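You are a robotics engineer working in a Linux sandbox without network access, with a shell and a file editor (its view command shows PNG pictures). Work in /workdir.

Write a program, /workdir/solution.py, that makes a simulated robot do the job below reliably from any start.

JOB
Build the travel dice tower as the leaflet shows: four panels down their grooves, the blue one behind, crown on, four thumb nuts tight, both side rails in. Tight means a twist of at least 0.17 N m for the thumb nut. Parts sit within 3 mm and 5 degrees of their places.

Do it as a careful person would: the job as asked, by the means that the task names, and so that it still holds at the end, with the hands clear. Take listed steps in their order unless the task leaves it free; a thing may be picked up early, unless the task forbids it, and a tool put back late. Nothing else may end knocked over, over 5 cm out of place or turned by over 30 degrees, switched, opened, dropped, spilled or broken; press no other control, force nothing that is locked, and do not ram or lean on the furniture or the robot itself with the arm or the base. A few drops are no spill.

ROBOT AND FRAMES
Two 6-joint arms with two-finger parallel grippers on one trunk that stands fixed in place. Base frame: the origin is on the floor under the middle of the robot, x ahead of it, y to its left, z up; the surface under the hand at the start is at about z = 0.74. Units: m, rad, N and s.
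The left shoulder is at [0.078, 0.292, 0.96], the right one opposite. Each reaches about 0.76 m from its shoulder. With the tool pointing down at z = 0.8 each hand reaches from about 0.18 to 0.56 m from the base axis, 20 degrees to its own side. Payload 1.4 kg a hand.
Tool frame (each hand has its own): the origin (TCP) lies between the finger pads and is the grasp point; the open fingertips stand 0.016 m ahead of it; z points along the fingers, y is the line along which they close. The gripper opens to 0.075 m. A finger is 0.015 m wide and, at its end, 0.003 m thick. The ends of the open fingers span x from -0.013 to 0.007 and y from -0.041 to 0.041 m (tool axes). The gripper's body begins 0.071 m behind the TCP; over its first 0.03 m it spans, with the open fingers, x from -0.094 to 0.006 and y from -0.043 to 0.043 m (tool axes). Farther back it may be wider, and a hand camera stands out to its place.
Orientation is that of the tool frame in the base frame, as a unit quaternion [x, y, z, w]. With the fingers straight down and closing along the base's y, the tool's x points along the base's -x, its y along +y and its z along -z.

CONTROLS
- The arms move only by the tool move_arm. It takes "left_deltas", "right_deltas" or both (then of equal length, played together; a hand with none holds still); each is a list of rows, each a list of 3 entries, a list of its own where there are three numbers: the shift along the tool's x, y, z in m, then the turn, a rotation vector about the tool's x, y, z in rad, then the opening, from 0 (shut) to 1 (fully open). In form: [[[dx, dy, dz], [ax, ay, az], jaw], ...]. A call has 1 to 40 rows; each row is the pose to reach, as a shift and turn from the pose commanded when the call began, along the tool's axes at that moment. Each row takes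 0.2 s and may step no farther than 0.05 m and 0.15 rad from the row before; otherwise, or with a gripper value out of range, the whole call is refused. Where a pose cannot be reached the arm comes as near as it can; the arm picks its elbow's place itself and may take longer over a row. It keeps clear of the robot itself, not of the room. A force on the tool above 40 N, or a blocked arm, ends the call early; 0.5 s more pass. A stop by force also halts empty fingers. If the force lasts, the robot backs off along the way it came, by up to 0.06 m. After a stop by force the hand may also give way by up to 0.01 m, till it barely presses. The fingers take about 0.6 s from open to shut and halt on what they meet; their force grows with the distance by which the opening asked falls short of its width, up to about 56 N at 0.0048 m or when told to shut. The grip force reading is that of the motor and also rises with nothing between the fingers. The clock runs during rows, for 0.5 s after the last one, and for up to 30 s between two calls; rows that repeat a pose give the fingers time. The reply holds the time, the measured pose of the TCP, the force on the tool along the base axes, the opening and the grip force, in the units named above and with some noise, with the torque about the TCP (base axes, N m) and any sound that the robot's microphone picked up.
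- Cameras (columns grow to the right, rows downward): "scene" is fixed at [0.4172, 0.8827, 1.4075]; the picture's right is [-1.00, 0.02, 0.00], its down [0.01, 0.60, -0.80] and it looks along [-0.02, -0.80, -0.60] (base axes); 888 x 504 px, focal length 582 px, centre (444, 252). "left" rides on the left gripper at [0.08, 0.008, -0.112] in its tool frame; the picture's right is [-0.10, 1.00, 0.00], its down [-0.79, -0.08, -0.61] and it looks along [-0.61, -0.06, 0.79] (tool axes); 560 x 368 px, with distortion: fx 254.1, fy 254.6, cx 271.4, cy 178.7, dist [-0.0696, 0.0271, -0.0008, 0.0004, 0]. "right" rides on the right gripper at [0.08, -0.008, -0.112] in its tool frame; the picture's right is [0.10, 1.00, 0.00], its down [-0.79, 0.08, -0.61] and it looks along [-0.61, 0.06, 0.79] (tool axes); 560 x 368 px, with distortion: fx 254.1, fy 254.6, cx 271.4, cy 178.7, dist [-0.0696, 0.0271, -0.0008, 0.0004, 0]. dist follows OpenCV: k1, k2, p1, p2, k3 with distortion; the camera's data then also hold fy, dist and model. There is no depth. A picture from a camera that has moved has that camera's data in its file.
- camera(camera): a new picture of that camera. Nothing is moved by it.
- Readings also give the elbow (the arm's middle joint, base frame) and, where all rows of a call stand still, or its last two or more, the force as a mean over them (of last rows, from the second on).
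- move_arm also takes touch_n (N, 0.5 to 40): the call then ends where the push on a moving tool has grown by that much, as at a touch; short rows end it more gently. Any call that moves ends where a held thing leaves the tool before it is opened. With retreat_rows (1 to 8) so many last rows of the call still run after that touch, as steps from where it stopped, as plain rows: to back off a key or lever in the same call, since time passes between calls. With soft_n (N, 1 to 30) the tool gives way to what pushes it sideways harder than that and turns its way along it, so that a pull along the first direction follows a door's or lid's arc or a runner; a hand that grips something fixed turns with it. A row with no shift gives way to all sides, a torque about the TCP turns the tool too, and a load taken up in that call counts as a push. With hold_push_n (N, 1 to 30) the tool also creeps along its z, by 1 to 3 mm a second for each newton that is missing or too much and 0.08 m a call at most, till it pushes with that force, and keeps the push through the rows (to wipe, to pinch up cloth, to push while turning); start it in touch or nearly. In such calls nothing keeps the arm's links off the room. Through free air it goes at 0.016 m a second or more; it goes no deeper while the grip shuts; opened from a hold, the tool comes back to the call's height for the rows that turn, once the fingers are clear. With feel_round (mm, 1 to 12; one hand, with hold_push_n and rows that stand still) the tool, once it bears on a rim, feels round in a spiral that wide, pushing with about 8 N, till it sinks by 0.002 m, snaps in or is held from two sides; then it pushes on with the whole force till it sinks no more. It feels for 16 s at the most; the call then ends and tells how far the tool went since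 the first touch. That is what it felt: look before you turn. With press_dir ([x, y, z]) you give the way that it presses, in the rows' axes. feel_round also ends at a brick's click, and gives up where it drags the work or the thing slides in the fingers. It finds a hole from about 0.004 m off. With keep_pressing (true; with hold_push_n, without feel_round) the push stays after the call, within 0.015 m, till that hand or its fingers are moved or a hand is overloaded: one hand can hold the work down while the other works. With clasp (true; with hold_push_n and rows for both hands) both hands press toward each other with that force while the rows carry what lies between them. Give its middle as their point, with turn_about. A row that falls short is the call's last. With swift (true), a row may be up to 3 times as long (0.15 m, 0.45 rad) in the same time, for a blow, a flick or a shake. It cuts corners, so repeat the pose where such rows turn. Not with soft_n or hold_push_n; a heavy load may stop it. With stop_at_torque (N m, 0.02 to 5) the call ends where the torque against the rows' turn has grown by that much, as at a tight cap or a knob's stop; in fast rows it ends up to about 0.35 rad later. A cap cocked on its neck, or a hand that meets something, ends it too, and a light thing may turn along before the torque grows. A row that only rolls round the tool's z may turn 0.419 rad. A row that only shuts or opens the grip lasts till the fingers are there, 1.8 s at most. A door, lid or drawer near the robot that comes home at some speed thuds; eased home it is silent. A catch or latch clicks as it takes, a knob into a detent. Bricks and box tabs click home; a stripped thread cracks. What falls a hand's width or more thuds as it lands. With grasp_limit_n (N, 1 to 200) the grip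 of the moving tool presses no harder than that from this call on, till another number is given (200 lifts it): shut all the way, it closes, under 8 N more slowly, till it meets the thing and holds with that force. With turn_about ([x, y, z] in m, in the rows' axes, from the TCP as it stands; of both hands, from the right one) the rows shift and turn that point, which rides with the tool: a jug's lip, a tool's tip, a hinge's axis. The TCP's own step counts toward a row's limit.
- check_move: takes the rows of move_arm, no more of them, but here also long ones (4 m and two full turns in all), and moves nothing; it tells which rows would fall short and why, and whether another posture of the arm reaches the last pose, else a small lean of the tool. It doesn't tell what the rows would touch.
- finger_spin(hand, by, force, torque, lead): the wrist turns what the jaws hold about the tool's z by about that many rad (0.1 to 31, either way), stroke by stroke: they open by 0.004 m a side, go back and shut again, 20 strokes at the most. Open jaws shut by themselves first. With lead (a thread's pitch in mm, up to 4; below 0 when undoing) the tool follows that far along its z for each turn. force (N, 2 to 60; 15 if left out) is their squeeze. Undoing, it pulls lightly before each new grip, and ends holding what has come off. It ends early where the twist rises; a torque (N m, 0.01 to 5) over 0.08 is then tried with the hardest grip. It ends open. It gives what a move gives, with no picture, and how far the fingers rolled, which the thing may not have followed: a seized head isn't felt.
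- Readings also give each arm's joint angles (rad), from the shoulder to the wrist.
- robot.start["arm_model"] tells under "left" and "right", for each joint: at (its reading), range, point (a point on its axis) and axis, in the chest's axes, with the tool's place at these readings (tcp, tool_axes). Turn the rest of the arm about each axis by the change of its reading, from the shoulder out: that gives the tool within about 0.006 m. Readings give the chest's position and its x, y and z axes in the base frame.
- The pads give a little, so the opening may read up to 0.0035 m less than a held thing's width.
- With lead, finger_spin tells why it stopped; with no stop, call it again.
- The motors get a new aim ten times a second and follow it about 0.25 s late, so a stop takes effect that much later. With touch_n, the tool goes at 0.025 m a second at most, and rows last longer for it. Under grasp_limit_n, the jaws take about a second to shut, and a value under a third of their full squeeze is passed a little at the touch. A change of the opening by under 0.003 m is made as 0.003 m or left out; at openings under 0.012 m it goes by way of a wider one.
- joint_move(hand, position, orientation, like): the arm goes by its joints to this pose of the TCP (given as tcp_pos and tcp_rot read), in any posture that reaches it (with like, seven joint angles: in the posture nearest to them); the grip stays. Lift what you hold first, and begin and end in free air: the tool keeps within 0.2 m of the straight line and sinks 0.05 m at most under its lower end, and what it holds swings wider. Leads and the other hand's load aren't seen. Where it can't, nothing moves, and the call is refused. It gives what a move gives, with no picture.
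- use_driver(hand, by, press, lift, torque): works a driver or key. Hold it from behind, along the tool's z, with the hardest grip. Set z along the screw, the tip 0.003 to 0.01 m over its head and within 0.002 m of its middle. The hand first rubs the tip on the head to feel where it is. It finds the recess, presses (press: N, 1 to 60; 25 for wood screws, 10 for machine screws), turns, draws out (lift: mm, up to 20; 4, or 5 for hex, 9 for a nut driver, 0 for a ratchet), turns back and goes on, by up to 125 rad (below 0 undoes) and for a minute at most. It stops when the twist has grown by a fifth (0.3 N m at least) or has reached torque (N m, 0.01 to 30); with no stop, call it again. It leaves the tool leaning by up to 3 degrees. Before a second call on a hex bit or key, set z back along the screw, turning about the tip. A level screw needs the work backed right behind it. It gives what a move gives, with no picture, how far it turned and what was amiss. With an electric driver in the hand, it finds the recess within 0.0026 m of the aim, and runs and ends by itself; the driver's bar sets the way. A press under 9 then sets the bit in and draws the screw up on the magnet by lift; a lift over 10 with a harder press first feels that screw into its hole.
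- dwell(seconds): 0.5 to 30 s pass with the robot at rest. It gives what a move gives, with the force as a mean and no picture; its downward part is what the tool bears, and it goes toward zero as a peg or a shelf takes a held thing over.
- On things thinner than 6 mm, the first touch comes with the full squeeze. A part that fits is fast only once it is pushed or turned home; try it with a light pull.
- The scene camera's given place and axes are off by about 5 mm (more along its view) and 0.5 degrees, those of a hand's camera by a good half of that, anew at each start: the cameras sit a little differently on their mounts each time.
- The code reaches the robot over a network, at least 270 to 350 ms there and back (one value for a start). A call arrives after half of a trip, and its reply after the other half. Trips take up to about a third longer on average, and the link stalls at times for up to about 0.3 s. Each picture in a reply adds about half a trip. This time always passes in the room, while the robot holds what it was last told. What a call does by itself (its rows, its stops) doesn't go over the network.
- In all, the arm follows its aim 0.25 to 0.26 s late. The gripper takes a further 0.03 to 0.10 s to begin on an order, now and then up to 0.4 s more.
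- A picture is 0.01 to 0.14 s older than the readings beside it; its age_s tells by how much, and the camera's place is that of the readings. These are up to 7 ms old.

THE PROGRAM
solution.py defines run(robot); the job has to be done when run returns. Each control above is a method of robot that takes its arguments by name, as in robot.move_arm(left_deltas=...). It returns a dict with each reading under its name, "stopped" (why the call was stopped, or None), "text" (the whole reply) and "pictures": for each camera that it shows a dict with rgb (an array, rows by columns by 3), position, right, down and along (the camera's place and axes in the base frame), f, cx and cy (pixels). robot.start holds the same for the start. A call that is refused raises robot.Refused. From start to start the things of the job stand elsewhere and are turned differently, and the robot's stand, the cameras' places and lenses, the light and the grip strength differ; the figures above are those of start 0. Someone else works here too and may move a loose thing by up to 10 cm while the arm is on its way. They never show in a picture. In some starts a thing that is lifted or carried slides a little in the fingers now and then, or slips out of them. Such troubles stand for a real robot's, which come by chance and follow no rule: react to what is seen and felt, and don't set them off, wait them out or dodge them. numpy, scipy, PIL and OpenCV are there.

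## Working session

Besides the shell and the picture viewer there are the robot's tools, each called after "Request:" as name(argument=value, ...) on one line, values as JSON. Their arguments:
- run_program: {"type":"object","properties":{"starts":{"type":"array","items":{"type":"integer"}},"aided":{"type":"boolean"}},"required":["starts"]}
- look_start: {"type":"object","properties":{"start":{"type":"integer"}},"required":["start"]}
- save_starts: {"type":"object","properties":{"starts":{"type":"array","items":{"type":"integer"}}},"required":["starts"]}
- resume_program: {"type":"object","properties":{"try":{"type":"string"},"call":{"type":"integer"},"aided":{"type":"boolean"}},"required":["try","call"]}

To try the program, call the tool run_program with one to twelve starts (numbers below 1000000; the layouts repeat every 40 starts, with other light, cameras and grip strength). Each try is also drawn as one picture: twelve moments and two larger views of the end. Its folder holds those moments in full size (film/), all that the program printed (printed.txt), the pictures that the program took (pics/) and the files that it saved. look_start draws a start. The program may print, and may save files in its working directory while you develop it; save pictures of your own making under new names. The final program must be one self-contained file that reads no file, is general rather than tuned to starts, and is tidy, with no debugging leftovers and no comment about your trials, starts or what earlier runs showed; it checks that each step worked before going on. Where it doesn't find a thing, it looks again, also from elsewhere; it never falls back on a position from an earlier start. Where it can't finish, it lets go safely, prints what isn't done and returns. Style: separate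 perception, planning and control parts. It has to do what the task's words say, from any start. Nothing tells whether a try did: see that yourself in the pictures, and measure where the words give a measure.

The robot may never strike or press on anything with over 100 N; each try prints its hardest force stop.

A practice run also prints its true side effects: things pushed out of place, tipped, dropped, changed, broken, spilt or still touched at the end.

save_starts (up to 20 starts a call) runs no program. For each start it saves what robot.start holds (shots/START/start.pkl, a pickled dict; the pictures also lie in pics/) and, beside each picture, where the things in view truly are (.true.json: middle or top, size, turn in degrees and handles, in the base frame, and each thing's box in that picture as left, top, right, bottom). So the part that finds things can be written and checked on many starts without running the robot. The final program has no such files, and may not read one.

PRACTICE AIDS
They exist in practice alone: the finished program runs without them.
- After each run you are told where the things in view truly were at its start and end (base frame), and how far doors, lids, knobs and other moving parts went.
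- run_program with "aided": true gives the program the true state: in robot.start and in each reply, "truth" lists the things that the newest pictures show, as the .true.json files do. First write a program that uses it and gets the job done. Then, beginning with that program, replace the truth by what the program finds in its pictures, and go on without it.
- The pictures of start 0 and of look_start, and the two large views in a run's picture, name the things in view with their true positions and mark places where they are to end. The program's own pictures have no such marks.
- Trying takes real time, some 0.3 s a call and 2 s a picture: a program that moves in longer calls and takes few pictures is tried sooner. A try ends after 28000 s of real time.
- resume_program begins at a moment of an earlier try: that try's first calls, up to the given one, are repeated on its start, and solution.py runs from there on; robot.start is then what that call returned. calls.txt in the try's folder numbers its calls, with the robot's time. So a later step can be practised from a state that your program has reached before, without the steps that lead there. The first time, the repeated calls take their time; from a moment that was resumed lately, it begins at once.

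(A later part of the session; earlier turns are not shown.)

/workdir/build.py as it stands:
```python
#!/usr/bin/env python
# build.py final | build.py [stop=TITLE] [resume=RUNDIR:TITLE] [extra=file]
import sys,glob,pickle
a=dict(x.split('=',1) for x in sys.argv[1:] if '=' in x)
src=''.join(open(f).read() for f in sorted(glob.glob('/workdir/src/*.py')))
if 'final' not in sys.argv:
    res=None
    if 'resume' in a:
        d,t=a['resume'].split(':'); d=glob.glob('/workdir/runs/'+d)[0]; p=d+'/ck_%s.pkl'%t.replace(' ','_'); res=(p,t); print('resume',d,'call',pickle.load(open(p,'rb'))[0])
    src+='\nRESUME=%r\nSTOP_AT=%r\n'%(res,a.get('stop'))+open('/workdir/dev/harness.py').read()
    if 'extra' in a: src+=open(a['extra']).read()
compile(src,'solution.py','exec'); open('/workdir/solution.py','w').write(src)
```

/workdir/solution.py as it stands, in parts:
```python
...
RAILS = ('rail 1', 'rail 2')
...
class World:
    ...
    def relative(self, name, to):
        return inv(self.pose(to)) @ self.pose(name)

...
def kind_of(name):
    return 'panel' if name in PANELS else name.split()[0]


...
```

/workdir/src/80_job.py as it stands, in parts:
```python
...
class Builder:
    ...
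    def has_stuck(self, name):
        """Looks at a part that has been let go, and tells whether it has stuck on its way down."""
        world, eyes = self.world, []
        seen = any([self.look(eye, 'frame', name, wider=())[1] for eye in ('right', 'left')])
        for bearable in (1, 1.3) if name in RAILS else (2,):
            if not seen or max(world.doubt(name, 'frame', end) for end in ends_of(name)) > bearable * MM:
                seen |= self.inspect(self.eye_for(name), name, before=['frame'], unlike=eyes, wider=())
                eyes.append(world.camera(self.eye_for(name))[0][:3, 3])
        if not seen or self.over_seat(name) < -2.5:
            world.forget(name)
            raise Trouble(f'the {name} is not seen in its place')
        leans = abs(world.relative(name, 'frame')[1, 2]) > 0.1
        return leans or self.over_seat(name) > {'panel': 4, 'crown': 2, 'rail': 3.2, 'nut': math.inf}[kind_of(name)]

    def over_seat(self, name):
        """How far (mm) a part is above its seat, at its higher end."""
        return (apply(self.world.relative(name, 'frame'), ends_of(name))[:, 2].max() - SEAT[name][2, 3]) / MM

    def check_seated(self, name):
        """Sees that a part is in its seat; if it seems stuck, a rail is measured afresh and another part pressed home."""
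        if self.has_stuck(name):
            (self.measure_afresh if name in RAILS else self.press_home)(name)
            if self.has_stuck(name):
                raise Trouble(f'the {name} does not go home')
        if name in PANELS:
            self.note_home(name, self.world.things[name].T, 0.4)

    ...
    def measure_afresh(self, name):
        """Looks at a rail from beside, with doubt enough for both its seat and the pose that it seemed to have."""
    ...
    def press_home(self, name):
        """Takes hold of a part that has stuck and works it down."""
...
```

```bash
cd /workdir && python - <<'E'
from dev.ed import *
sub(80, """        leans = abs(world.relative(name, 'frame')[1, 2]) > 0.1
        return leans or self.over_seat(name) > {'panel': 4, 'crown': 2, 'rail': 3.2, 'nut': math.inf}[kind_of(name)]
""", """        bearable = {'panel': 4, 'crown': 2, 'rail': 3.2, 'nut': math.inf}[kind_of(name)]
        return self.leans(name) or self.over_seat(name) > bearable

    def leans(self, name):
        return abs(self.world.relative(name, 'frame')[1, 2]) > 0.1
""")
sub(80, """            (self.measure_afresh if name in RAILS else self.press_home)(name)
            if self.has_stuck(name):
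""", """            if name not in RAILS:
                self.press_home(name)
            elif not self.leans(name):
                self.measure_afresh(name)
            if self.has_stuck(name):
""")
E
awk 'length>125' src/*.py; python build.py final && python -c "import solution" && cp -r src bak/src_038 && cp solution.py bak/solution_038.py; wc -l solution.py; grep -n "truth\|pickle\|open(\|imwrite\|print(" solution.py; sed -n 430,780p src/80_job.py
```

```text
2686 solution.py
2669:                print(f'{title}: {trouble}')
2686:    print('Not done: ' + ', '.join(not_done) if not_done else 'The dice tower is built.')
            height = at[2]
        return True

    # -- the skills for each kind of part

    def insert_panel(self, hand, way):
        """One corner of the foot is swept along a post till it slips into the groove; then the other sinks in."""
        self.arms.slide(hand, self.tool_for(hand, way.name, way.pose(*OVER_GROOVE)), step=5 * MM)
        self.arms.sync(hand)
        self.take_aim(hand, way)
        self.poise(hand, way, (31, -2, -4, 0.1, 0.16))
        at = self.steer(hand, way, *np.linspace((31, -2, -4, 0.1, 0.16), (38.5, -2, -4, 0.1, 0.16), 5))
        inside, last = min(at[0] + 2.4, 38.5), (38.5, -2, -4, 0.1, 0.16)
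        for sweep in (5, -6, 8, -9):
            far, pressed = (41, sweep, -4, 0.1, 0.16), (43.5, 0, -4, 0.1, 0.08)
            at, last = self.steer(hand, way, *np.linspace(last, far, 9), *np.linspace(far, pressed, 7)), pressed
            if at[0] > inside:
                break
        self.steer(hand, way, *np.linspace(pressed, (43.5, 0, -4, 0.1, 0), 4),
                   *[(43.5 - k / 5, 0, -4 - k / 3, 0.1 - k / 150, 0.025 * math.sin(k * math.pi / 3)) for k in range(1, 13)],
                   *np.linspace((41, 0, -8, 0.02, 0), (40, 0, -16, 0, 0), 4))
        for swing in (0.04, 0.07, None):
            at = way.values(self.world.relative(way.name, 'frame'))
            if at[2] + 79 * at[3] < -8:
                return abs(at[1]) < 4 and self.lower_home(hand, way, PANEL_HALF)
            if swing:
                self.steer(hand, way, *[(42, 0, -12 - k / 4, 0, swing * math.sin(k * math.pi / 4)) for k in range(1, 17)])
        return False

    def insert_crown(self, hand, way):
        """The crown circles a little as it sinks onto the studs' points."""
        self.poise(hand, way, (0, 0, 4))
        self.take_aim(hand, way)
        self.poise(hand, way, (0, 0, 3), 0.8 * MM)
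        for radius in (1.5, 3, 4.5):
            t = np.arange(1, 19)
            wide = radius * np.minimum(1, np.minimum(t, 18 - t) / 4)
            rows = np.column_stack([wide * np.cos(t), wide * np.sin(t), 2 - 0.55 * t, 0 * t, 0.008 * wide * np.sin(0.6 * t)])
            if self.steer(hand, way, *rows)[2] < -4.5:
                return self.lower_home(hand, way, 0)
        return False

    def insert_rail(self, hand, way):
        """One end of the rail goes into the slot and, clear of its floor, along to its end; then the other sinks in."""
        self.arms.slide(hand, self.tool_for(hand, way.name, way.pose(46, 0, 7, 0.08)), step=5 * MM)
        self.arms.sync(hand)
        self.take_aim(hand, way)
        self.poise(hand, way, (46, 0, 3, 0.08))
        for swing in (1.5, 3, 4.5):
            self.steer(hand, way, *[(46, swing * math.sin(k * math.pi / 3), 2 - 0.65 * k, 0.08) for k in range(1, 13)])
            self.steer(hand, way, *[(reach, 0, -3.5, 0.08) for reach in span(47, 53 + swing / 2, 7)])
            sinking = [(54 - k / 4, 0, -4 - 0.45 * k, max(0.08 - 0.009 * k, -0.01),
                        0.012 * swing * math.sin(k * math.pi / 3)) for k in range(1, 13)]
            at = self.steer(hand, way, *sinking, (48, 0, -10), (48, 0, -10))
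            if max(at[2], at[2] + 96 * at[3]) < -3.2:
                return True
            self.steer(hand, way, (48, 0, -4, 0.04), (46, 0, -1, 0.08))
        return False

    def set_down(self, hand, way):
        self.poise(hand, way, (0, 0, 3 - way.depth))
        return self.steer(hand, way, *[(0, 0, h - way.depth) for h in (1, -1, -3, -3)])[2] < 2 - way.depth

    def insert_nut(self, hand, way):
        """The nut is set on the stud's point, turned and pulled lightly, at spot after spot till it holds."""
        self.poise(hand, way, (0, 0, 5))
        for radius, count in [(0, 1), (0, 1), (1.8, 5), (3.4, 9)]:
            self.take_aim(hand, way)
            for angle in np.arange(count) * 4 * math.pi / count:
                x, y = radius * math.cos(angle), radius * math.sin(angle)
                self.poise(hand, way, (x, y, 3.5), 0.8 * MM)
                self.steer(hand, way, *[(x, y, height) for height in (2.5, 1.5, 0.5, -0.5, -1.5, -3)],
                           *[(x + 1.5 * math.cos(t), y + 1.5 * math.sin(t), -4) for t in range(7)])
                pressed = self.steer(hand, way, *[(x, y, -5, 0, yaw) for yaw in span(0, FIRST_TURN, 10)])[2]
                pulled = self.steer(hand, way, *[(x, y, height, 0, FIRST_TURN) for height in (0, 6, 6, 6)])[2]
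                if pulled < min(pressed + 5, 1.6):
                    self.steer(hand, way, *[(x, y, -3, 0, FIRST_TURN)] * 2)
                    return True
                self.steer(hand, way, *[(x, y, 14, 0, yaw) for yaw in np.r_[FIRST_TURN, span(FIRST_TURN, 0, 10)]])
        return False

    def screw_down(self, name):
        """Turns a nut down its thread, stroke by stroke with a light grip, and then tight."""
        world, arms = self.world, self.arms
        if world.things[name].parent != 'frame':
            self.fit_part(name)
        hand, G = choose_stroke(world, name)
        if hand is None:
            raise Trouble(f'the {name} is out of reach')
        arms.park(OTHER[hand])
        self.reach_for(hand, name, G[0])
        arms.lag[hand], wide, height, down = np.eye(4), WIDTH['nut'] + MARGIN['nut'], NUT_TRAVEL, False
        aims = itertools.chain(TWIST_AIMS, itertools.repeat(TWIST_AIMS[-1]))
        for _ in range(int(12 + 10 * NUT_TRAVEL / (STROKE_STEP * len(G)))):
            nut = world.pose(name)
            here = np.argmin([apart(world.pose(hand), T)[1] for T in nut @ G])
            back = nut @ G[np.r_[here:0:-3, 0, 0, 0]]
            squeeze = HARDEST_GRIP if down else LIGHT_GRIP
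            arms.follow(hand, back, [wide] * (len(back) - 1) + [0], swift=True, grasp_limit_n=squeeze)
            if not self.feels(hand, name):
                raise Trouble(f'the fingers missed the {name}')
            if down:
                resists = self.tighten(hand, nut, G[0], next(aims))
            else:
                arms.follow(hand, nut @ G[np.r_[2:len(G):2, -1]], swift=True, stop_at_torque=0.1)
                resists = bool(arms.reply['stopped'])
            arms.grip(hand, wide)
            world.loosen(name, sd6(0, 0.6, 0, 0))
            world.loosen('frame', JOLT / 3)
            if not any(self.look(hand, 'frame', name)):
                raise Trouble('the frame is not where it was')
            before, height = height, self.over_seat(name)
            if down and resists and height < 1.5:
                return self.let_go(hand)
            down = not down and (resists and height < 1.5 or max(before, height) < 0.2)
        raise Trouble(f'the {name} does not get tight')

    def tighten(self, hand, nut, grip, aim):
        """Turns by small steps till the twist is there, and presses the tower down so that it doesn't turn along."""
        arms, pressed, twists = self.arms, shift(0, 0, -12 * MM) @ nut, [0.0]
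        arms.follow(hand, through([nut @ grip, pressed @ grip], 4 * MM, 1))
        for angle in np.arange(0.05, 0.85, 0.05):
            arms.follow(hand, [pressed @ turn('z', -angle) @ grip] * 2)
            twists.append(arms.reply[hand + '_ft_torque'][2])
            if np.mean(twists[-2:]) > aim:
                break
        arms.follow(hand, through([pressed @ turn('z', -angle) @ grip, nut @ turn('z', 0.05 - angle) @ grip], 4 * MM, 1))
        return np.mean(twists[-2:]) > aim

    # -- when something has gone wrong

    def free_hand(self, hand):
        """Notes a part that has left the fingers; lets go of what isn't carried, and lifts the hand."""
        world, name = self.world, self.holding(hand)
        if name == 'frame':
            self.leave_frame(hand)
        elif name and self.feels(hand, name):
            return
        elif name:
            world.forget(name)
        if world.opening[hand] < OPENING - 5 * MM:
            self.let_go(hand)
        self.arms.rise(hand)

    def relocate(self, name):
        """Looks at the frame, the stand or the tray, and searches for it if it has gone; tells how far it moved."""
        world, hand = self.world, self.eye_for(name)
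        if name in world.known():
            before = world.pose(name)
            if self.inspect(hand, name, wider=SHOVED, tries=2):
                return apart(before, world.pose(name))[0]
            world.forget(name)
        self.find(hand, name, world.things[name].last_seen[:2, 3], 0.14)
        return apart(world.things[name].last_seen, world.pose(name))[0]

    def seek(self, name):
        """Looks for a part that has gone: in its seat if it was there, where it was taken from, then round about."""
        world, thing = self.world, self.world.things[name]
        world.forget(name)
        places = [thing.taken_from] if thing.taken_from else []
        if places and np.linalg.norm((inv(world.pose('frame') @ SEAT[name]) @ thing.last_seen)[:2, 3]) < 0.025:
            places.insert(0, ('frame', SEAT[name] @ shift(0, 0, 3 * MM)))
        for holder, T in places:
            world.put(name, holder, T, sd6(1, 3, 0.5, 1))
            if self.confirm(name, holder or 'tray') and (holder != 'frame' or self.over_seat(name) > -2.5):
                return
            world.forget(name, remember=False)
        if name in PANELS or name in RAILS and thing.taken_from:
            return self.find_fallen(name)
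        try:
            self.find_fittings()
        except Trouble:
            if name in NUTS:
                raise
            self.find_fallen(name)

    def find_fallen(self, name):
        """Searches round where it was last for a panel, a rail or the crown that may lie or lean in any way."""
        world, eyes = self.world, []
        for attempt in range(8):
            spot = world.things[name].last_seen[:2, 3] + world.rng.uniform(-0.15, 0.15, 2) * min(attempt / 2, 1)
            hand = self.eye_at(spot)
            eyes.append(self.face(hand, [disc(spot, 0.14, TABLE + 0.03)], (0.3, 0.42), eyes[-2:]))
            self.look(hand, *BASES)
            if world.spot_fallen(world.latest[hand], name, spot) and self.confirm(name, 'frame'):
                return
            world.forget(name, remember=False)
        raise Trouble(f'the {name} was not found')

    def set_aside(self, hand, name, T):
        """Sets a held part down in the open, with the tool at the pose T."""
        world, arms = self.world, self.arms
        arms.go(hand, world.joints_for(hand, shift(0, 0, 0.03) @ T)[0])
        arms.settle(hand, T, within=1.5 * MM)
        world.things[name].taken_from = None, world.pose(name)
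        world.put(name, None, world.pose(name), sd6(3, 3, 2, 1))
        self.let_go(hand)

    def take_up_fallen(self, name):
        """Takes up a fallen panel or rail; while the grip won't do for the tower, it is set down more handily."""
        world = self.world
        for _ in range(4):
            hand, grip, slant, T = choose_rescue(world, name)
            if hand is None:
                break
            try:
                self.take(hand, name, grip @ slant)
            except Trouble:
                break
            grip = head_first(world, name, grip)
            world.put(name, hand, inv(grip), sd_in_pads(3, 3))
            self.lift(hand, name)
            if T is None:
                return
            self.set_aside(hand, name, T @ inv(grip) @ inv(world.relative(name, hand)))
            if not self.confirm(name, store_of(name)):
                raise Trouble(f'the {name} is not where it was put')
        world.forget(name)
        raise Trouble(f'the fallen {name} cannot be taken up')

    def study_nut(self, name):
        """Looks closely at a loose nut from several sides, and notes which way up it lies."""
        world, hand, eyes, views = self.world, self.eye_for(name), [], []
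        middle, weight, rival = apply(world.pose(name), world.things[name].shape.middle), 0, 0
        while len(views) < 3 or len(views) < 6 and rival > 0.82 * weight:
            eyes.append(self.face(hand, [marks_of(world, name)], (0.14, 0.2), eyes[-3:], steep=0.1))
            self.look(hand, 'tray', 'frame')
            views.append(world.rests_seen(world.latest[hand], name, middle))
            T, weight, rival = weigh_rests(views)
        if weight < 3 * len(views):
            world.forget(name)
            raise Trouble(f'the {name} is not where it was')
        world.put(name, None, T, sd6(3, 0.3, 0.1, 10))
        world.recognise(world.latest[hand], name)

    def stand_up(self, name):
        """Rights a fallen nut: the hand takes it leaning one way and sets it down leaning the other."""
        world, tumbles = self.world, 0
        while posture_of(world.pose(name)):
            hand, grip, T = choose_tumble(world, name)
            tumbles += 1
            if hand is None or tumbles > 5:
                raise Trouble(f'the fallen {name} cannot be stood up')
            self.take(hand, name, grip)
            self.lift(hand, name)
            self.set_aside(hand, name, T)
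            self.study_nut(name)

    def put_back(self, hand):
        """Sets a held part down where it was taken from."""
        world, arms, name = self.world, self.arms, self.holding(hand)
        holder, T = world.things[name].taken_from
        clear = 22 * MM if holder == 'stand' else 3 * MM

        def tool(up, across=0.0):
            return shift(0, 0, up) @ world.pose(holder) @ T @ shift(0, across) @ inv(world.relative(name, hand))
        arms.go(hand, world.joints_for(hand, tool(0.035))[0])
        self.look(hand, holder or 'tray', name)
        for swing in (0.1, 0.2, 0.35):
            arms.settle(hand, tool(clear))
            arms.follow(hand, [tool(up, swing * up * math.sin(k)) for k, up in enumerate(np.arange(clear, -3 * MM, -MM))])
            if world.pose(hand)[2, 3] < tool(8 * MM)[2, 3]:
                break
        world.put(name, holder, T, sd6(1.5, 0.5, 0.5, 1))
        self.let_go(hand)

    def survey_again(self, subject):
        """Finds the frame anew, and the stand or the tray that a step takes its part from."""
        world, thing = self.world, self.world.things.get(subject)
        self.relocate('frame')
        for name in ('stand', 'tray'):
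            needed = subject == 'frame' or thing and thing.parent not in ('frame', *SIDE) and store_of(subject) == name
            if (needed or name not in world.known()) and self.relocate(name) > 5 * MM and name == 'tray':
                for fitting in set(FITTINGS) & set(world.on(None)):
                    world.forget(fitting)

    def recover(self, subject, afresh):
        """Frees the hands and finds again what a step needs; with `afresh`, a held part is put back first."""
        world = self.world
        for hand in SIDE:
            self.free_hand(hand)
        if world.table_edge is None:
            return
        try:
            world.charted = False
            self.survey_again(subject)
            world.charted = subject not in PANELS
            if subject in SEAT and world.root(subject) not in SIDE:
                if subject not in world.known() or not self.inspect(self.eye_for(subject), subject, tries=2):
                    self.seek(subject)
        finally:
            world.charted = True
        if afresh and world.root(subject) in SIDE:
            self.put_back(world.root(subject))
        self.find_fittings()
        if subject in NUTS and world.things[subject].parent in (None, 'crown'):
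            self.study_nut(subject)

    # -- the leaflet

    def stages(self):
        """Lists of steps that do not depend on each other; a step is a title, the thing that it handles, and an action."""
        def each(verb, action, names):
            return [(f'{verb} the {name}', name, functools.partial(action, name)) for name in names]
        in_order = [('learn the cameras', None, self.learn_cameras), ('find the kit', None, self.survey),
                    ('set the frame', 'frame', self.place_frame), *each('fit', self.fit_part, PANELS + ('crown',))]
        return [[step] for step in in_order] + [each('fit', self.fit_part, NUTS), each('tighten', self.screw_down, NUTS),
                                                each('fit', self.fit_part, RAILS)]

    def clear_hands(self):
        """Puts back what the hands still hold and takes them away from the work."""
        for hand in SIDE:
            self.free_hand(hand)
            if self.holding(hand):
                self.put_back(hand)
        for hand in SIDE:
            self.arms.park(hand)

    def insist(self, title, subject, action):
        """Tries a step several times, each time a little differently; tells whether it worked."""
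        for attempt in range(7):
            self.world.whim = 0.005 * attempt
            try:
                if attempt:
                    self.recover(subject, afresh=attempt in (3, 5))
                action()
                return True
            except Exception as trouble:
                print(f'{title}: {trouble}')
        return False


def run(robot):
    builder, not_done = Builder(robot), []
    clear = 'clear the hands', None, builder.clear_hands
    for stage in builder.stages():
        if not_done:
            not_done += [title for title, _, _ in stage]
            continue
        for step in stage:
            if not builder.insist(*step):
                not_done.append(step[0])
                builder.insist(*clear)
    if not builder.insist(*clear):
        not_done.append(clear[0])
    print('Not done: ' + ', '.join(not_done) if not_done else 'The dice tower is built.')
```

Request:
run_program(starts=[312,313,314,315,316,317,318,319,320,321,322,323])

```text
start 312: the program ran to its end; ended at 1564 s after 645 calls; force stops 0; side effects: none; picture: runs/038_start312/film.png
truly, at the start (base frame, m): tower frame middle [0.464, 0.041, 0.827], turned 135.0 degrees; short yellow panel middle [0.417, 0.365, 0.798], turned -90.0 degrees; clear panel middle [0.443, 0.249, 0.815], turned -90.0 degrees; blue panel middle [0.527, 0.365, 0.815], turned -90.0 degrees; tall red panel middle [0.503, 0.249, 0.814], turned -90.0 degrees; square crown middle [0.536, -0.212, 0.752], turned -95.0 degrees; side rail middle [0.435, -0.318, 0.761], turned -95.0 degrees; side rail middle [0.446, -0.193, 0.761], turned -95.0 degrees; thumb nut middle [0.566, -0.314, 0.753], turned -95.0 degrees; thumb nut middle [0.562, -0.37,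 0.753], turned -95.0 degrees; thumb nut middle [0.509, -0.309, 0.753], turned -95.0 degrees; thumb nut middle [0.504, -0.365, 0.753], turned -95.0 degrees; panel stand middle [0.473, 0.307, 0.753], turned -90.0 degrees; fittings tray middle [0.51, -0.262, 0.746], turned -95.0 degrees
truly, at the end (base frame, m): tower frame middle [0.373, 0.019, 0.827], turned -81.0 degrees; short yellow panel middle [0.368, 0.052, 0.841], turned -171.0 degrees; clear panel middle [0.321, 0.066, 0.825], turned -81.0 degrees; blue panel middle [0.41, 0.08, 0.825], turned 99.0 degrees; tall red panel middle [0.361, 0.094, 0.825], turned 9.0 degrees; square crown middle [0.365, 0.073, 0.899], turned -81.0 degrees; side rail middle [0.426, -0.026, 0.766], turned -81.0 degrees; side rail middle [0.337, -0.04, 0.766], turned -81.0 degrees; thumb nut middle [0.416, 0.035, 0.912], turned -130.0 degrees; thumb nut middle [0.313, 0.111, 0.912], turned -113.0 degrees; thumb nut middle [0.327, 0.022, 0.912], turned -146.0 degrees; panel stand middle [0.472, 0.307, 0.753], turned -90.0 degrees; fittings tray middle [0.51, -0.262, 0.746], turned -95.0 degrees
The dice tower is built.

start 313: the program ran to its end; ended at 1793 s after 737 calls; force stops 0; side effects: none; picture: runs/038_start313/film.png
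truly, at the start (base frame, m): tower frame middle [0.536, 0.059, 0.827], turned 31.0 degrees; short yellow panel middle [0.428, 0.389, 0.798], turned -84.0 degrees; clear panel middle [0.465, 0.276, 0.815], turned -84.0 degrees; blue panel middle [0.538, 0.399, 0.815], turned -84.0 degrees; tall red panel middle [0.524, 0.282, 0.814], turned -84.0 degrees; square crown middle [0.554, -0.162, 0.752], turned -91.0 degrees; side rail middle [0.473, -0.289, 0.761], turned -91.0 degrees; side rail middle [0.475, -0.163, 0.761], turned -91.0 degrees; thumb nut middle [0.604, -0.275, 0.753], turned -91.0 degrees; thumb nut middle [0.603, -0.331, 0.753], turned -91.0 degrees; thumb nut middle [0.53, -0.263, 0.753], turned 175.0 degrees; thumb nut middle [0.547, -0.348, 0.753], turned -25.0 degrees; panel stand middle [0.489, 0.336, 0.753], turned -84.0 degrees
truly, at the end (base frame, m): tower frame middle [0.424, 0.068, 0.827], turned -89.0 degrees; short yellow panel middle [0.423, 0.102, 0.841], turned -179.0 degrees; clear panel middle [0.379, 0.122, 0.825], turned -89.0 degrees; blue panel middle [0.468, 0.123, 0.825], turned 91.0 degrees; tall red panel middle [0.423, 0.144, 0.825], turned 1.0 degrees; square crown middle [0.424, 0.123, 0.899], turned -89.0 degrees; side rail middle [0.38, 0.015, 0.766], turned -89.0 degrees; side rail middle [0.469, 0.016, 0.766], turned -90.0 degrees; thumb nut middle [0.468, 0.168, 0.912], turned -93.0 degrees; thumb nut middle [0.469, 0.078, 0.912], turned -55.0 degrees; thumb nut middle [0.378, 0.167, 0.912], turned 147.0 degrees; thumb nut middle [0.379, 0.077, 0.912], turned 131.0 degrees; panel stand middle [0.489, 0.336, 0.753], turned -84.0 degrees; fittings tray middle [0.544, -0.227, 0.746], turned -91.0 degrees
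fit the rail 2: the rail 2 is not where it was
fit the rail 2: the rail 2 is not where it was
The dice tower is built.

start 314: the program ran to its end; ended at 2341 s after 982 calls; force stops 0; side effects: none; picture: runs/038_start314/film.png
truly, at the start (base frame, m): tower frame middle [0.474, 0.053, 0.827], turned -172.0 degrees; short yellow panel middle [0.415, 0.38, 0.798], turned -82.0 degrees; clear panel middle [0.456, 0.268, 0.815], turned -82.0 degrees; blue panel middle [0.524, 0.395, 0.815], turned -82.0 degrees; tall red panel middle [0.514, 0.276, 0.814], turned -82.0 degrees; square crown middle [0.518, -0.179, 0.752], turned -86.0 degrees; side rail middle [0.435, -0.301, 0.761], turned -86.0 degrees; side rail middle [0.426, -0.175, 0.761], turned -86.0 degrees; thumb nut middle [0.564, -0.275, 0.753], turned -86.0 degrees; thumb nut middle [0.567, -0.349, 0.753], turned 133.0 degrees; thumb nut middle [0.506, -0.279, 0.753], turned -86.0 degrees; thumb nut middle [0.511, -0.335, 0.753], turned -86.0 degrees; fittings tray middle [0.5, -0.233, 0.746], turned -86.0 degrees; panel stand middle [0.477, 0.33, 0.753], turned -82.0 degrees
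truly, at the end (base frame, m): tower frame middle [0.378, 0.04, 0.827], turned -98.0 degrees; short yellow panel middle [0.382, 0.074, 0.841], turned 172.0 degrees; clear panel middle [0.341, 0.1, 0.825], turned -98.0 degrees; blue panel middle [0.43, 0.088, 0.825], turned 82.0 degrees; tall red panel middle [0.388, 0.115, 0.825], turned -8.0 degrees; square crown middle [0.385, 0.094, 0.899], turned -8.0 degrees; side rail middle [0.326, -0.005, 0.766], turned 82.0 degrees; side rail middle [0.415, -0.018, 0.766], turned -97.0 degrees; thumb nut middle [0.334, 0.056, 0.912], turned -131.0 degrees; thumb nut middle [0.424, 0.044, 0.912], turned -85.0 degrees; thumb nut middle [0.436, 0.133, 0.912], turned -147.0 degrees; thumb nut middle [0.347, 0.145, 0.912], turned 174.0 degrees; panel stand middle [0.477, 0.33, 0.753], turned -82.0 degrees; fittings tray middle [0.5, -0.233, 0.746], turned -86.0 degrees
fit the crown: the crown did not go in
fit the crown: the crown did not go in
fit the nut 2: the nut 2 did not go in
fit the rail 1: the rail 1 did not go in
The dice tower is built.

start 315: the program ran to its end; ended at 1580 s after 687 calls; force stops 0; side effects: none; picture: runs/038_start315/film.png
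truly, at the start (base frame, m): tower frame middle [0.506, -0.091, 0.827], turned -78.0 degrees; short yellow panel middle [0.425, 0.234, 0.798], turned -84.0 degrees; clear panel middle [0.461, 0.121, 0.815], turned -84.0 degrees; blue panel middle [0.534, 0.244, 0.815], turned -84.0 degrees; tall red panel middle [0.52, 0.126, 0.814], turned -84.0 degrees; square crown middle [0.522, -0.323, 0.752], turned -90.0 degrees; side rail middle [0.43, -0.438, 0.761], turned -90.0 degrees; side rail middle [0.43, -0.312, 0.761], turned -90.0 degrees; thumb nut middle [0.561, -0.422, 0.753], turned -90.0 degrees; thumb nut middle [0.561, -0.478, 0.753], turned -90.0 degrees; thumb nut middle [0.503, -0.422, 0.753], turned -90.0 degrees; thumb nut middle [0.503, -0.478, 0.753], turned -90.0 degrees; panel stand middle [0.485, 0.181, 0.753], turned -84.0 degrees; fittings tray middle [0.5, -0.375, 0.746], turned -90.0 degrees; red t-shirt middle [0.694, 0.476, 0.79], its own corners (two of the hem, then the upper outer ends) [[0.651, 0.378, 0.746], [0.669, 0.41, 0.745], [0.734, 0.38, 0.774], [0.719, 0.38, 0.748]], the middle of its top edge [0.716, 0.534, 0.823], 12% lying open
truly, at the end (base frame, m): tower frame middle [0.373, -0.081, 0.827], turned -100.0 degrees; short yellow panel middle [0.38, -0.048, 0.841], turned 170.0 degrees; clear panel middle [0.339, -0.019, 0.825], turned -100.0 degrees; blue panel middle [0.427, -0.035, 0.825], turned -100.0 degrees; tall red panel middle [0.387, -0.007, 0.825], turned -10.0 degrees; square crown middle [0.383, -0.027, 0.899], turned -100.0 degrees; side rail middle [0.408, -0.141, 0.766], turned 80.0 degrees; side rail middle [0.32, -0.125, 0.766], turned 80.0 degrees; thumb nut middle [0.435, 0.009, 0.912], turned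 -61.0 degrees; thumb nut middle [0.419, -0.08, 0.912], turned -73.0 degrees; thumb nut middle [0.347, 0.025, 0.912], turned -102.0 degrees; thumb nut middle [0.331, -0.063, 0.912], turned -166.0 degrees; fittings tray middle [0.5, -0.375, 0.746], turned -90.0 degrees; panel stand middle [0.485, 0.181, 0.753], turned -84.0 degrees
The dice tower is built.

start 316: the program ran to its end; ended at 1877 s after 772 calls; force stops 0; side effects: none; picture: runs/038_start316/film.png
truly, at the start (base frame, m): tower frame middle [0.517, 0.029, 0.827], turned -174.0 degrees; short yellow panel middle [0.42, 0.333, 0.798], turned -82.0 degrees; clear panel middle [0.461, 0.222, 0.815], turned -82.0 degrees; blue panel middle [0.529, 0.349, 0.815], turned -82.0 degrees; tall red panel middle [0.52, 0.23, 0.814], turned -82.0 degrees; square crown middle [0.517, -0.226, 0.752], turned -89.0 degrees; side rail middle [0.428, -0.343, 0.761], turned -89.0 degrees; side rail middle [0.425, -0.217, 0.761], turned -89.0 degrees; thumb nut middle [0.558, -0.324, 0.753], turned -89.0 degrees; thumb nut middle [0.56, -0.38, 0.753], turned -89.0 degrees; thumb nut middle [0.5, -0.325, 0.753], turned -89.0 degrees; thumb nut middle [0.49, -0.395, 0.753], turned -57.0 degrees; fittings tray middle [0.496, -0.278, 0.746], turned -89.0 degrees; panel stand middle [0.483, 0.283, 0.753], turned -82.0 degrees
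truly, at the end (base frame, m): tower frame middle [0.362, 0.011, 0.827], turned -90.0 degrees; short yellow panel middle [0.362, 0.045, 0.841], turned -180.0 degrees; clear panel middle [0.317, 0.066, 0.825], turned -89.0 degrees; blue panel middle [0.407, 0.067, 0.825], turned -90.0 degrees; tall red panel middle [0.362, 0.087, 0.825], turned 0.0 degrees; square crown middle [0.361, 0.066, 0.899], turned -90.0 degrees; side rail middle [0.317, -0.041, 0.766], turned 90.0 degrees; side rail middle [0.407, -0.041, 0.766], turned -90.0 degrees; thumb nut middle [0.406, 0.111, 0.912], turned -7.0 degrees; thumb nut middle [0.407, 0.021, 0.912], turned -36.0 degrees; thumb nut middle [0.316, 0.111, 0.912], turned -133.0 degrees; thumb nut middle [0.317, 0.021, 0.912], turned -115.0 degrees; panel stand middle [0.483, 0.283, 0.753], turned -82.0 degrees; fittings tray middle [0.496, -0.279, 0.746], turned -89.0 degrees
fit the nut 2: the right arm stopped: stopped in row 4 (right hand): the held thing left the tool; the commanded pose is now the measured one
fit the nut 4: the nut 4 is not where it was
The dice tower is built.

start 317: the program ran to its end; ended at 1520 s after 638 calls; force stops 0; side effects: none; picture: runs/038_start317/film.png
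truly, at the start (base frame, m): tower frame middle [0.414, -0.018, 0.827], turned -11.0 degrees; short yellow panel middle [0.284, 0.339, 0.798], turned -85.0 degrees; clear panel middle [0.318, 0.225, 0.815], turned -85.0 degrees; blue panel middle [0.394, 0.348, 0.815], turned -85.0 degrees; tall red panel middle [0.378, 0.23, 0.814], turned -85.0 degrees; square crown middle [0.419, -0.229, 0.752], turned -93.0 degrees; side rail middle [0.313, -0.35, 0.761], turned 80.0 degrees; side rail middle [0.328, -0.213, 0.761], turned -93.0 degrees; thumb nut middle [0.453, -0.329, 0.753], turned -93.0 degrees; thumb nut middle [0.451, -0.385, 0.753], turned -93.0 degrees; thumb nut middle [0.395, -0.327, 0.753], turned -93.0 degrees; thumb nut middle [0.393, -0.383, 0.753], turned -93.0 degrees; fittings tray middle [0.395, -0.28, 0.746], turned -93.0 degrees; panel stand middle [0.344, 0.286, 0.753], turned -85.0 degrees; travel tower leaflet middle [0.686, -0.243, 0.873], turned -83.0 degrees
truly, at the end (base frame, m): tower frame middle [0.32, 0.011, 0.827], turned -78.0 degrees; short yellow panel middle [0.314, 0.044, 0.841], turned -168.0 degrees; clear panel middle [0.265, 0.055, 0.825], turned -78.0 degrees; blue panel middle [0.354, 0.073, 0.825], turned -78.0 degrees; tall red panel middle [0.305, 0.085, 0.825], turned 12.0 degrees; square crown middle [0.309, 0.064, 0.899], turned -168.0 degrees; side rail middle [0.376, -0.031, 0.766], turned -78.0 degrees; side rail middle [0.287, -0.05, 0.766], turned -78.0 degrees; thumb nut middle [0.344, 0.118, 0.912], turned -112.0 degrees; thumb nut middle [0.274, 0.011, 0.912], turned -141.0 degrees; thumb nut middle [0.256, 0.099, 0.912], turned -111.0 degrees; thumb nut middle [0.362, 0.03, 0.912], turned -114.0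 degrees; panel stand middle [0.343, 0.286, 0.753], turned -85.0 degrees; fittings tray middle [0.395, -0.28, 0.746], turned -93.0 degrees; red t-shirt middle [0.594, 0.576, 0.79], its own corners (two of the hem, then the upper outer ends) [[0.551, 0.478, 0.746], [0.569, 0.51, 0.745], [0.634, 0.48, 0.774], [0.619, 0.48, 0.748]], the middle of its top edge [0.616, 0.634, 0.823], 12% lying open; washing basket middle [0.6, 0.58, 0.782], turned 180.0 degrees
The dice tower is built.

start 318: the program ran to its end; ended at 1655 s after 673 calls; force stops 0; side effects: none; picture: runs/038_start318/film.png
truly, at the start (base frame, m): tower frame middle [0.379, -0.023, 0.827], turned -66.0 degrees; short yellow panel middle [0.374, 0.31, 0.798], turned -91.0 degrees; clear panel middle [0.396, 0.193, 0.815], turned -91.0 degrees; blue panel middle [0.484, 0.307, 0.815], turned -91.0 degrees; tall red panel middle [0.456, 0.192, 0.814], turned -91.0 degrees; square crown middle [0.463, -0.278, 0.752], turned -93.0 degrees; side rail middle [0.364, -0.388, 0.761], turned -93.0 degrees; side rail middle [0.371, -0.262, 0.761], turned -93.0 degrees; thumb nut middle [0.509, -0.369, 0.753], turned -106.0 degrees; thumb nut middle [0.501, -0.441, 0.753], turned -63.0 degrees; thumb nut middle [0.446, -0.365, 0.753], turned 10.0 degrees; thumb nut middle [0.435, -0.432, 0.753], turned -93.0 degrees; fittings tray middle [0.438, -0.329, 0.746], turned -93.0 degrees; panel stand middle [0.428, 0.25, 0.753], turned -91.0 degrees; red t-shirt middle [0.644, 0.526, 0.79], its own corners (two of the hem, then the upper outer ends) [[0.601, 0.428, 0.746], [0.619, 0.46, 0.745], [0.684, 0.43, 0.774], [0.669, 0.43, 0.748]], the middle of its top edge [0.666, 0.584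, 0.823], 12% lying open; washing basket middle [0.65, 0.53, 0.782], turned 180.0 degrees
truly, at the end (base frame, m): tower frame middle [0.292, -0.004, 0.827], turned -87.0 degrees; short yellow panel middle [0.29, 0.03, 0.841], turned -177.0 degrees; clear panel middle [0.244, 0.049, 0.825], turned -88.0 degrees; blue panel middle [0.335, 0.053, 0.825], turned 92.0 degrees; tall red panel middle [0.289, 0.072, 0.825], turned 3.0 degrees; square crown middle [0.29, 0.051, 0.899], turned 92.0 degrees; side rail middle [0.25, -0.058, 0.766], turned 93.0 degrees; side rail middle [0.339, -0.054, 0.766], turned -88.0 degrees; thumb nut middle [0.337, 0.008, 0.912], turned -93.0 degrees; thumb nut middle [0.333, 0.098, 0.912], turned -58.0 degrees; thumb nut middle [0.243, 0.094, 0.912], turned -19.0 degrees; thumb nut middle [0.247, 0.004, 0.912], turned 149.0 degrees; fittings tray middle [0.438, -0.329, 0.746], turned -93.0 degrees; panel stand middle [0.428, 0.25, 0.753], turned -91.0 degrees; red t-shirt middle [0.644, 0.526, 0.79], its own corners (two of the hem, then the upper outer ends) [[0.601, 0.428, 0.746], [0.619, 0.46, 0.745], [0.684, 0.43, 0.774], [0.669, 0.43, 0.748]], the middle of its top edge [0.666, 0.584, 0.823], 12% lying open
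fit the nut 4: the nut 4 is not where it was
The dice tower is built.

start 319: the program ran to its end; ended at 1735 s after 724 calls; force stops 0; side effects: none; picture: runs/038_start319/film.png
truly, at the start (base frame, m): tower frame middle [0.394, 0.176, 0.827], turned 180.0 degrees; short yellow panel middle [0.372, 0.441, 0.798], turned -79.0 degrees; clear panel middle [0.419, 0.332, 0.815], turned -79.0 degrees; blue panel middle [0.48, 0.462, 0.815], turned -79.0 degrees; tall red panel middle [0.477, 0.343, 0.814], turned -79.0 degrees; square crown middle [0.451, -0.124, 0.752], turned -91.0 degrees; side rail middle [0.358, -0.238, 0.761], turned -91.0 degrees; side rail middle [0.359, -0.112, 0.761], turned -91.0 degrees; thumb nut middle [0.508, -0.227, 0.753], turned -7.0 degrees; thumb nut middle [0.488, -0.279, 0.753], turned -91.0 degrees; thumb nut middle [0.431, -0.223, 0.753], turned -91.0 degrees; thumb nut middle [0.43, -0.279, 0.753], turned -91.0 degrees; panel stand middle [0.437, 0.395, 0.753], turned -79.0 degrees; fittings tray middle [0.428, -0.176, 0.746], turned -91.0 degrees
truly, at the end (base frame, m): tower frame middle [0.323, 0.107, 0.827], turned -84.0 degrees; short yellow panel middle [0.32, 0.141, 0.841], turned -174.0 degrees; clear panel middle [0.273, 0.156, 0.825], turned -84.0 degrees; blue panel middle [0.362, 0.166, 0.825], turned 96.0 degrees; tall red panel middle [0.315, 0.182, 0.825], turned 6.0 degrees; square crown middle [0.317, 0.161, 0.899], turned -174.0 degrees; side rail middle [0.373, 0.06, 0.766], turned -84.0 degrees; side rail middle [0.284, 0.05, 0.766], turned -84.0 degrees; thumb nut middle [0.357, 0.211, 0.912], turned -74.0 degrees; thumb nut middle [0.366, 0.122, 0.912],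 turned -125.0 degrees; thumb nut middle [0.277, 0.112, 0.912], turned -109.0 degrees; thumb nut middle [0.267, 0.201, 0.912], turned -118.0 degrees; panel stand middle [0.436, 0.394, 0.753], turned -79.0 degrees; fittings tray middle [0.428, -0.176, 0.746], turned -91.0 degrees
fit the clear: the clear did not go in
fit the rail 1: the right arm stopped: stopped in row 4 (right hand): the held thing left the tool; the commanded pose is now the measured one
fit the rail 2: the rail 2 is not where it was
The dice tower is built.

start 320: the program ran to its end; ended at 1658 s after 694 calls; force stops 0; side effects: none; picture: runs/038_start320/film.png
truly, at the start (base frame, m): tower frame middle [0.443, 0.12, 0.827], turned -27.0 degrees; short yellow panel middle [0.378, 0.462, 0.798], turned -92.0 degrees; clear panel middle [0.399, 0.345, 0.815], turned -92.0 degrees; blue panel middle [0.488, 0.458, 0.815], turned -92.0 degrees; tall red panel middle [0.459, 0.343, 0.814], turned -92.0 degrees; square crown middle [0.489, -0.121, 0.752], turned -95.0 degrees; side rail middle [0.398, -0.239, 0.761], turned 59.0 degrees; side rail middle [0.399, -0.103, 0.761], turned -95.0 degrees; thumb nut middle [0.526, -0.232, 0.753], turned 72.0 degrees; thumb nut middle [0.515, -0.279, 0.753], turned -95.0 degrees; thumb nut middle [0.462, -0.218, 0.753], turned -95.0 degrees; thumb nut middle [0.466, -0.288, 0.753], turned 173.0 degrees; panel stand middle [0.431, 0.402, 0.753], turned -92.0 degrees; fittings tray middle [0.463, -0.171, 0.746], turned -95.0 degrees
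truly, at the end (base frame, m): tower frame middle [0.34, 0.123, 0.827], turned -71.0 degrees; short yellow panel middle [0.329, 0.155, 0.841], turned -161.0 degrees; clear panel middle [0.28, 0.16, 0.825], turned 109.0 degrees; blue panel middle [0.366, 0.189, 0.825], turned 109.0 degrees; tall red panel middle [0.316, 0.195, 0.825], turned 19.0 degrees; square crown middle [0.323, 0.175, 0.899], turned -161.0 degrees; side rail middle [0.314, 0.059, 0.766], turned 109.0 degrees; side rail middle [0.4, 0.088, 0.766], turned -71.0 degrees; thumb nut middle [0.294, 0.118, 0.912], turned 32.0 degrees; thumb nut middle [0.351, 0.232, 0.912], turned 167.0 degrees; thumb nut middle [0.38, 0.147, 0.912], turned -135.0 degrees; thumb nut middle [0.265, 0.203, 0.912], turned -165.0 degrees; panel stand middle [0.431, 0.402, 0.753], turned -92.0 degrees; fittings tray middle [0.463, -0.171, 0.746], turned -95.0 degrees
The dice tower is built.

start 321: the program ran to its end; ended at 1872 s after 724 calls; force stops 0; side effects: none; picture: runs/038_start321/film.png
truly, at the start (base frame, m): tower frame middle [0.406, -0.023, 0.827], turned -175.0 degrees; short yellow panel middle [0.304, 0.343, 0.798], turned -99.0 degrees; clear panel middle [0.31, 0.224, 0.815], turned -99.0 degrees; blue panel middle [0.413, 0.325, 0.815], turned -99.0 degrees; tall red panel middle [0.369, 0.215, 0.814], turned -99.0 degrees; square crown middle [0.415, -0.23, 0.752], turned -89.0 degrees; side rail middle [0.324, -0.346, 0.761], turned -89.0 degrees; side rail middle [0.322, -0.22, 0.761], turned -89.0 degrees; thumb nut middle [0.455, -0.328, 0.753], turned -89.0 degrees; thumb nut middle [0.455, -0.384, 0.753], turned -89.0 degrees; thumb nut middle [0.397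, -0.329, 0.753], turned -89.0 degrees; thumb nut middle [0.387, -0.398, 0.753], turned 88.0 degrees; panel stand middle [0.349, 0.277, 0.753], turned -99.0 degrees; fittings tray middle [0.393, -0.282, 0.746], turned -89.0 degrees
truly, at the end (base frame, m): tower frame middle [0.288, -0.013, 0.827], turned -91.0 degrees; short yellow panel middle [0.289, 0.021, 0.841], turned 179.0 degrees; clear panel middle [0.244, 0.043, 0.825], turned -91.0 degrees; blue panel middle [0.334, 0.041, 0.825], turned 89.0 degrees; tall red panel middle [0.289, 0.063, 0.825], turned -1.0 degrees; square crown middle [0.289, 0.043, 0.899], turned 179.0 degrees; side rail middle [0.332, -0.065, 0.766], turned 89.0 degrees; side rail middle [0.242, -0.064, 0.766], turned -90.0 degrees; thumb nut middle [0.334, 0.086, 0.912], turned -90.0 degrees; thumb nut middle [0.333, -0.004, 0.912], turned -146.0 degrees; thumb nut middle [0.243, -0.002, 0.912], turned 173.0 degrees; thumb nut middle [0.245, 0.088, 0.912], turned 58.0 degrees; panel stand middle [0.349, 0.277, 0.753], turned -99.0 degrees; fittings tray middle [0.393, -0.282, 0.746], turned -89.0 degrees; red t-shirt middle [0.594, 0.576, 0.79], its own corners (two of the hem, then the upper outer ends) [[0.551, 0.478, 0.746], [0.569, 0.51, 0.745], [0.634, 0.48, 0.774], [0.619, 0.48, 0.748]], the middle of its top edge [0.616, 0.634, 0.823], 12% lying open; washing basket middle [0.6, 0.58, 0.782], turned 180.0 degrees
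fit the nut 1: the right arm stopped: stopped in row 9 (right hand): the held thing left the tool; the commanded pose is now the measured one
fit the nut 1: the nut 1 is not where it was
fit the nut 2: the nut 2 is not where it was
The dice tower is built.

start 322: the program ran to its end; ended at 1794 s after 733 calls; force stops 0; side effects: none; picture: runs/038_start322/film.png
truly, at the start (base frame, m): tower frame middle [0.461, -0.087, 0.827], turned 4.0 degrees; short yellow panel middle [0.431, 0.262, 0.798], turned -90.0 degrees; clear panel middle [0.457, 0.147, 0.815], turned -90.0 degrees; blue panel middle [0.541, 0.263, 0.815], turned -90.0 degrees; tall red panel middle [0.516, 0.147, 0.814], turned -90.0 degrees; square crown middle [0.534, -0.324, 0.752], turned -92.0 degrees; side rail middle [0.437, -0.435, 0.761], turned -92.0 degrees; side rail middle [0.443, -0.309, 0.761], turned -92.0 degrees; thumb nut middle [0.569, -0.424, 0.753], turned -92.0 degrees; thumb nut middle [0.566, -0.48, 0.753], turned -92.0 degrees; thumb nut middle [0.511, -0.422, 0.753], turned -92.0 degrees; thumb nut middle [0.508, -0.478, 0.753], turned -92.0 degrees; panel stand middle [0.486, 0.205, 0.753], turned -90.0 degrees; fittings tray middle [0.51, -0.375, 0.746], turned -92.0 degrees; red t-shirt middle [0.694, 0.476, 0.79], its own corners (two of the hem, then the upper outer ends) [[0.651, 0.378, 0.746], [0.669, 0.41, 0.745], [0.734, 0.38, 0.774], [0.719, 0.38, 0.748]], the middle of its top edge [0.716, 0.534, 0.823], 12% lying open
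truly, at the end (base frame, m): tower frame middle [0.351, -0.061, 0.827], turned -89.0 degrees; short yellow panel middle [0.35, -0.027, 0.841], turned -179.0 degrees; clear panel middle [0.304, -0.008, 0.825], turned -89.0 degrees; blue panel middle [0.394, -0.005, 0.825], turned -89.0 degrees; tall red panel middle [0.349, 0.014, 0.825], turned 1.0 degrees; square crown middle [0.35, -0.007, 0.899], turned -88.0 degrees; side rail middle [0.307, -0.115, 0.766], turned 92.0 degrees; side rail middle [0.397, -0.113, 0.766], turned -89.0 degrees; thumb nut middle [0.396, -0.05, 0.912], turned 147.0 degrees; thumb nut middle [0.393, 0.04, 0.912], turned -61.0 degrees; thumb nut middle [0.303, 0.037, 0.912], turned -120.0 degrees; thumb nut middle [0.306, -0.053, 0.912], turned -153.0 degrees; fittings tray middle [0.51, -0.375, 0.746], turned -92.0 degrees; panel stand middle [0.486, 0.205, 0.753], turned -90.0 degrees
fit the nut 4: the right arm stopped: stopped in row 5 (right hand): the held thing left the tool; the commanded pose is now the measured one
fit the nut 4: the right arm stopped: stopped in row 8 (right hand): the held thing left the tool; the commanded pose is now the measured one
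The dice tower is built.

start 323: the program ran to its end; ended at 1501 s after 647 calls; force stops 0; side effects: none; picture: runs/038_start323/film.png
truly, at the start (base frame, m): tower frame middle [0.513, 0.08, 0.827], turned -169.0 degrees; short yellow panel middle [0.443, 0.433, 0.798], turned -117.0 degrees; clear panel middle [0.414, 0.318, 0.815], turned -117.0 degrees; blue panel middle [0.542, 0.384, 0.815], turned -117.0 degrees; tall red panel middle [0.467, 0.292, 0.814], turned -117.0 degrees; square crown middle [0.52, -0.168, 0.752], turned -82.0 degrees; side rail middle [0.445, -0.295, 0.761], turned -82.0 degrees; side rail middle [0.427, -0.171, 0.761], turned -82.0 degrees; thumb nut middle [0.572, -0.261, 0.753], turned -82.0 degrees; thumb nut middle [0.58, -0.316, 0.753], turned -82.0 degrees; thumb nut middle [0.515, -0.269, 0.753], turned -82.0 degrees; thumb nut middle [0.523, -0.325, 0.753], turned -82.0 degrees; panel stand middle [0.467, 0.357, 0.753], turned -117.0 degrees; fittings tray middle [0.505, -0.223, 0.746], turned -82.0 degrees
truly, at the end (base frame, m): tower frame middle [0.337, 0.053, 0.827], turned -90.0 degrees; short yellow panel middle [0.338, 0.087, 0.841], turned 180.0 degrees; clear panel middle [0.293, 0.108, 0.825], turned 90.0 degrees; blue panel middle [0.383, 0.107, 0.825], turned 90.0 degrees; tall red panel middle [0.337, 0.128, 0.825], turned 0.0 degrees; square crown middle [0.338, 0.107, 0.899], turned -90.0 degrees; side rail middle [0.293, 0.001, 0.766], turned 90.0 degrees; side rail middle [0.383, 0.0, 0.766], turned -90.0 degrees; thumb nut middle [0.383, 0.152, 0.912], turned -81.0 degrees; thumb nut middle [0.293, 0.063, 0.912], turned -82.0 degrees; thumb nut middle [0.293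, 0.153, 0.912], turned -109.0 degrees; thumb nut middle [0.383, 0.062, 0.912], turned -110.0 degrees; panel stand middle [0.466, 0.357, 0.753], turned -117.0 degrees; fittings tray middle [0.505, -0.223, 0.746], turned -82.0 degrees
The dice tower is built.
```

```bash
cd /workdir && cmp solution.py bak/solution_038.py && ls runs/038_start312 runs/038_start312/film | head -40; ls runs/038_start312/pics | tail -12
```

```text
runs/038_start312:
calls.txt
film
film.png
pics
printed.txt
solution.py

runs/038_start312/film:
00_0s.png
01_48s.png
02_99s.png
03_170s.png
04_250s.png
05_357s.png
06_550s.png
07_765s.png
08_1002s.png
09_1173s.png
10_1370s.png
11_1564s.png
684_right.json
684_right.png
685_left.json
685_left.png
691_left.json
691_left.png
692_right.json
692_right.png
695_right.json
695_right.png
696_left.json
696_left.png
```

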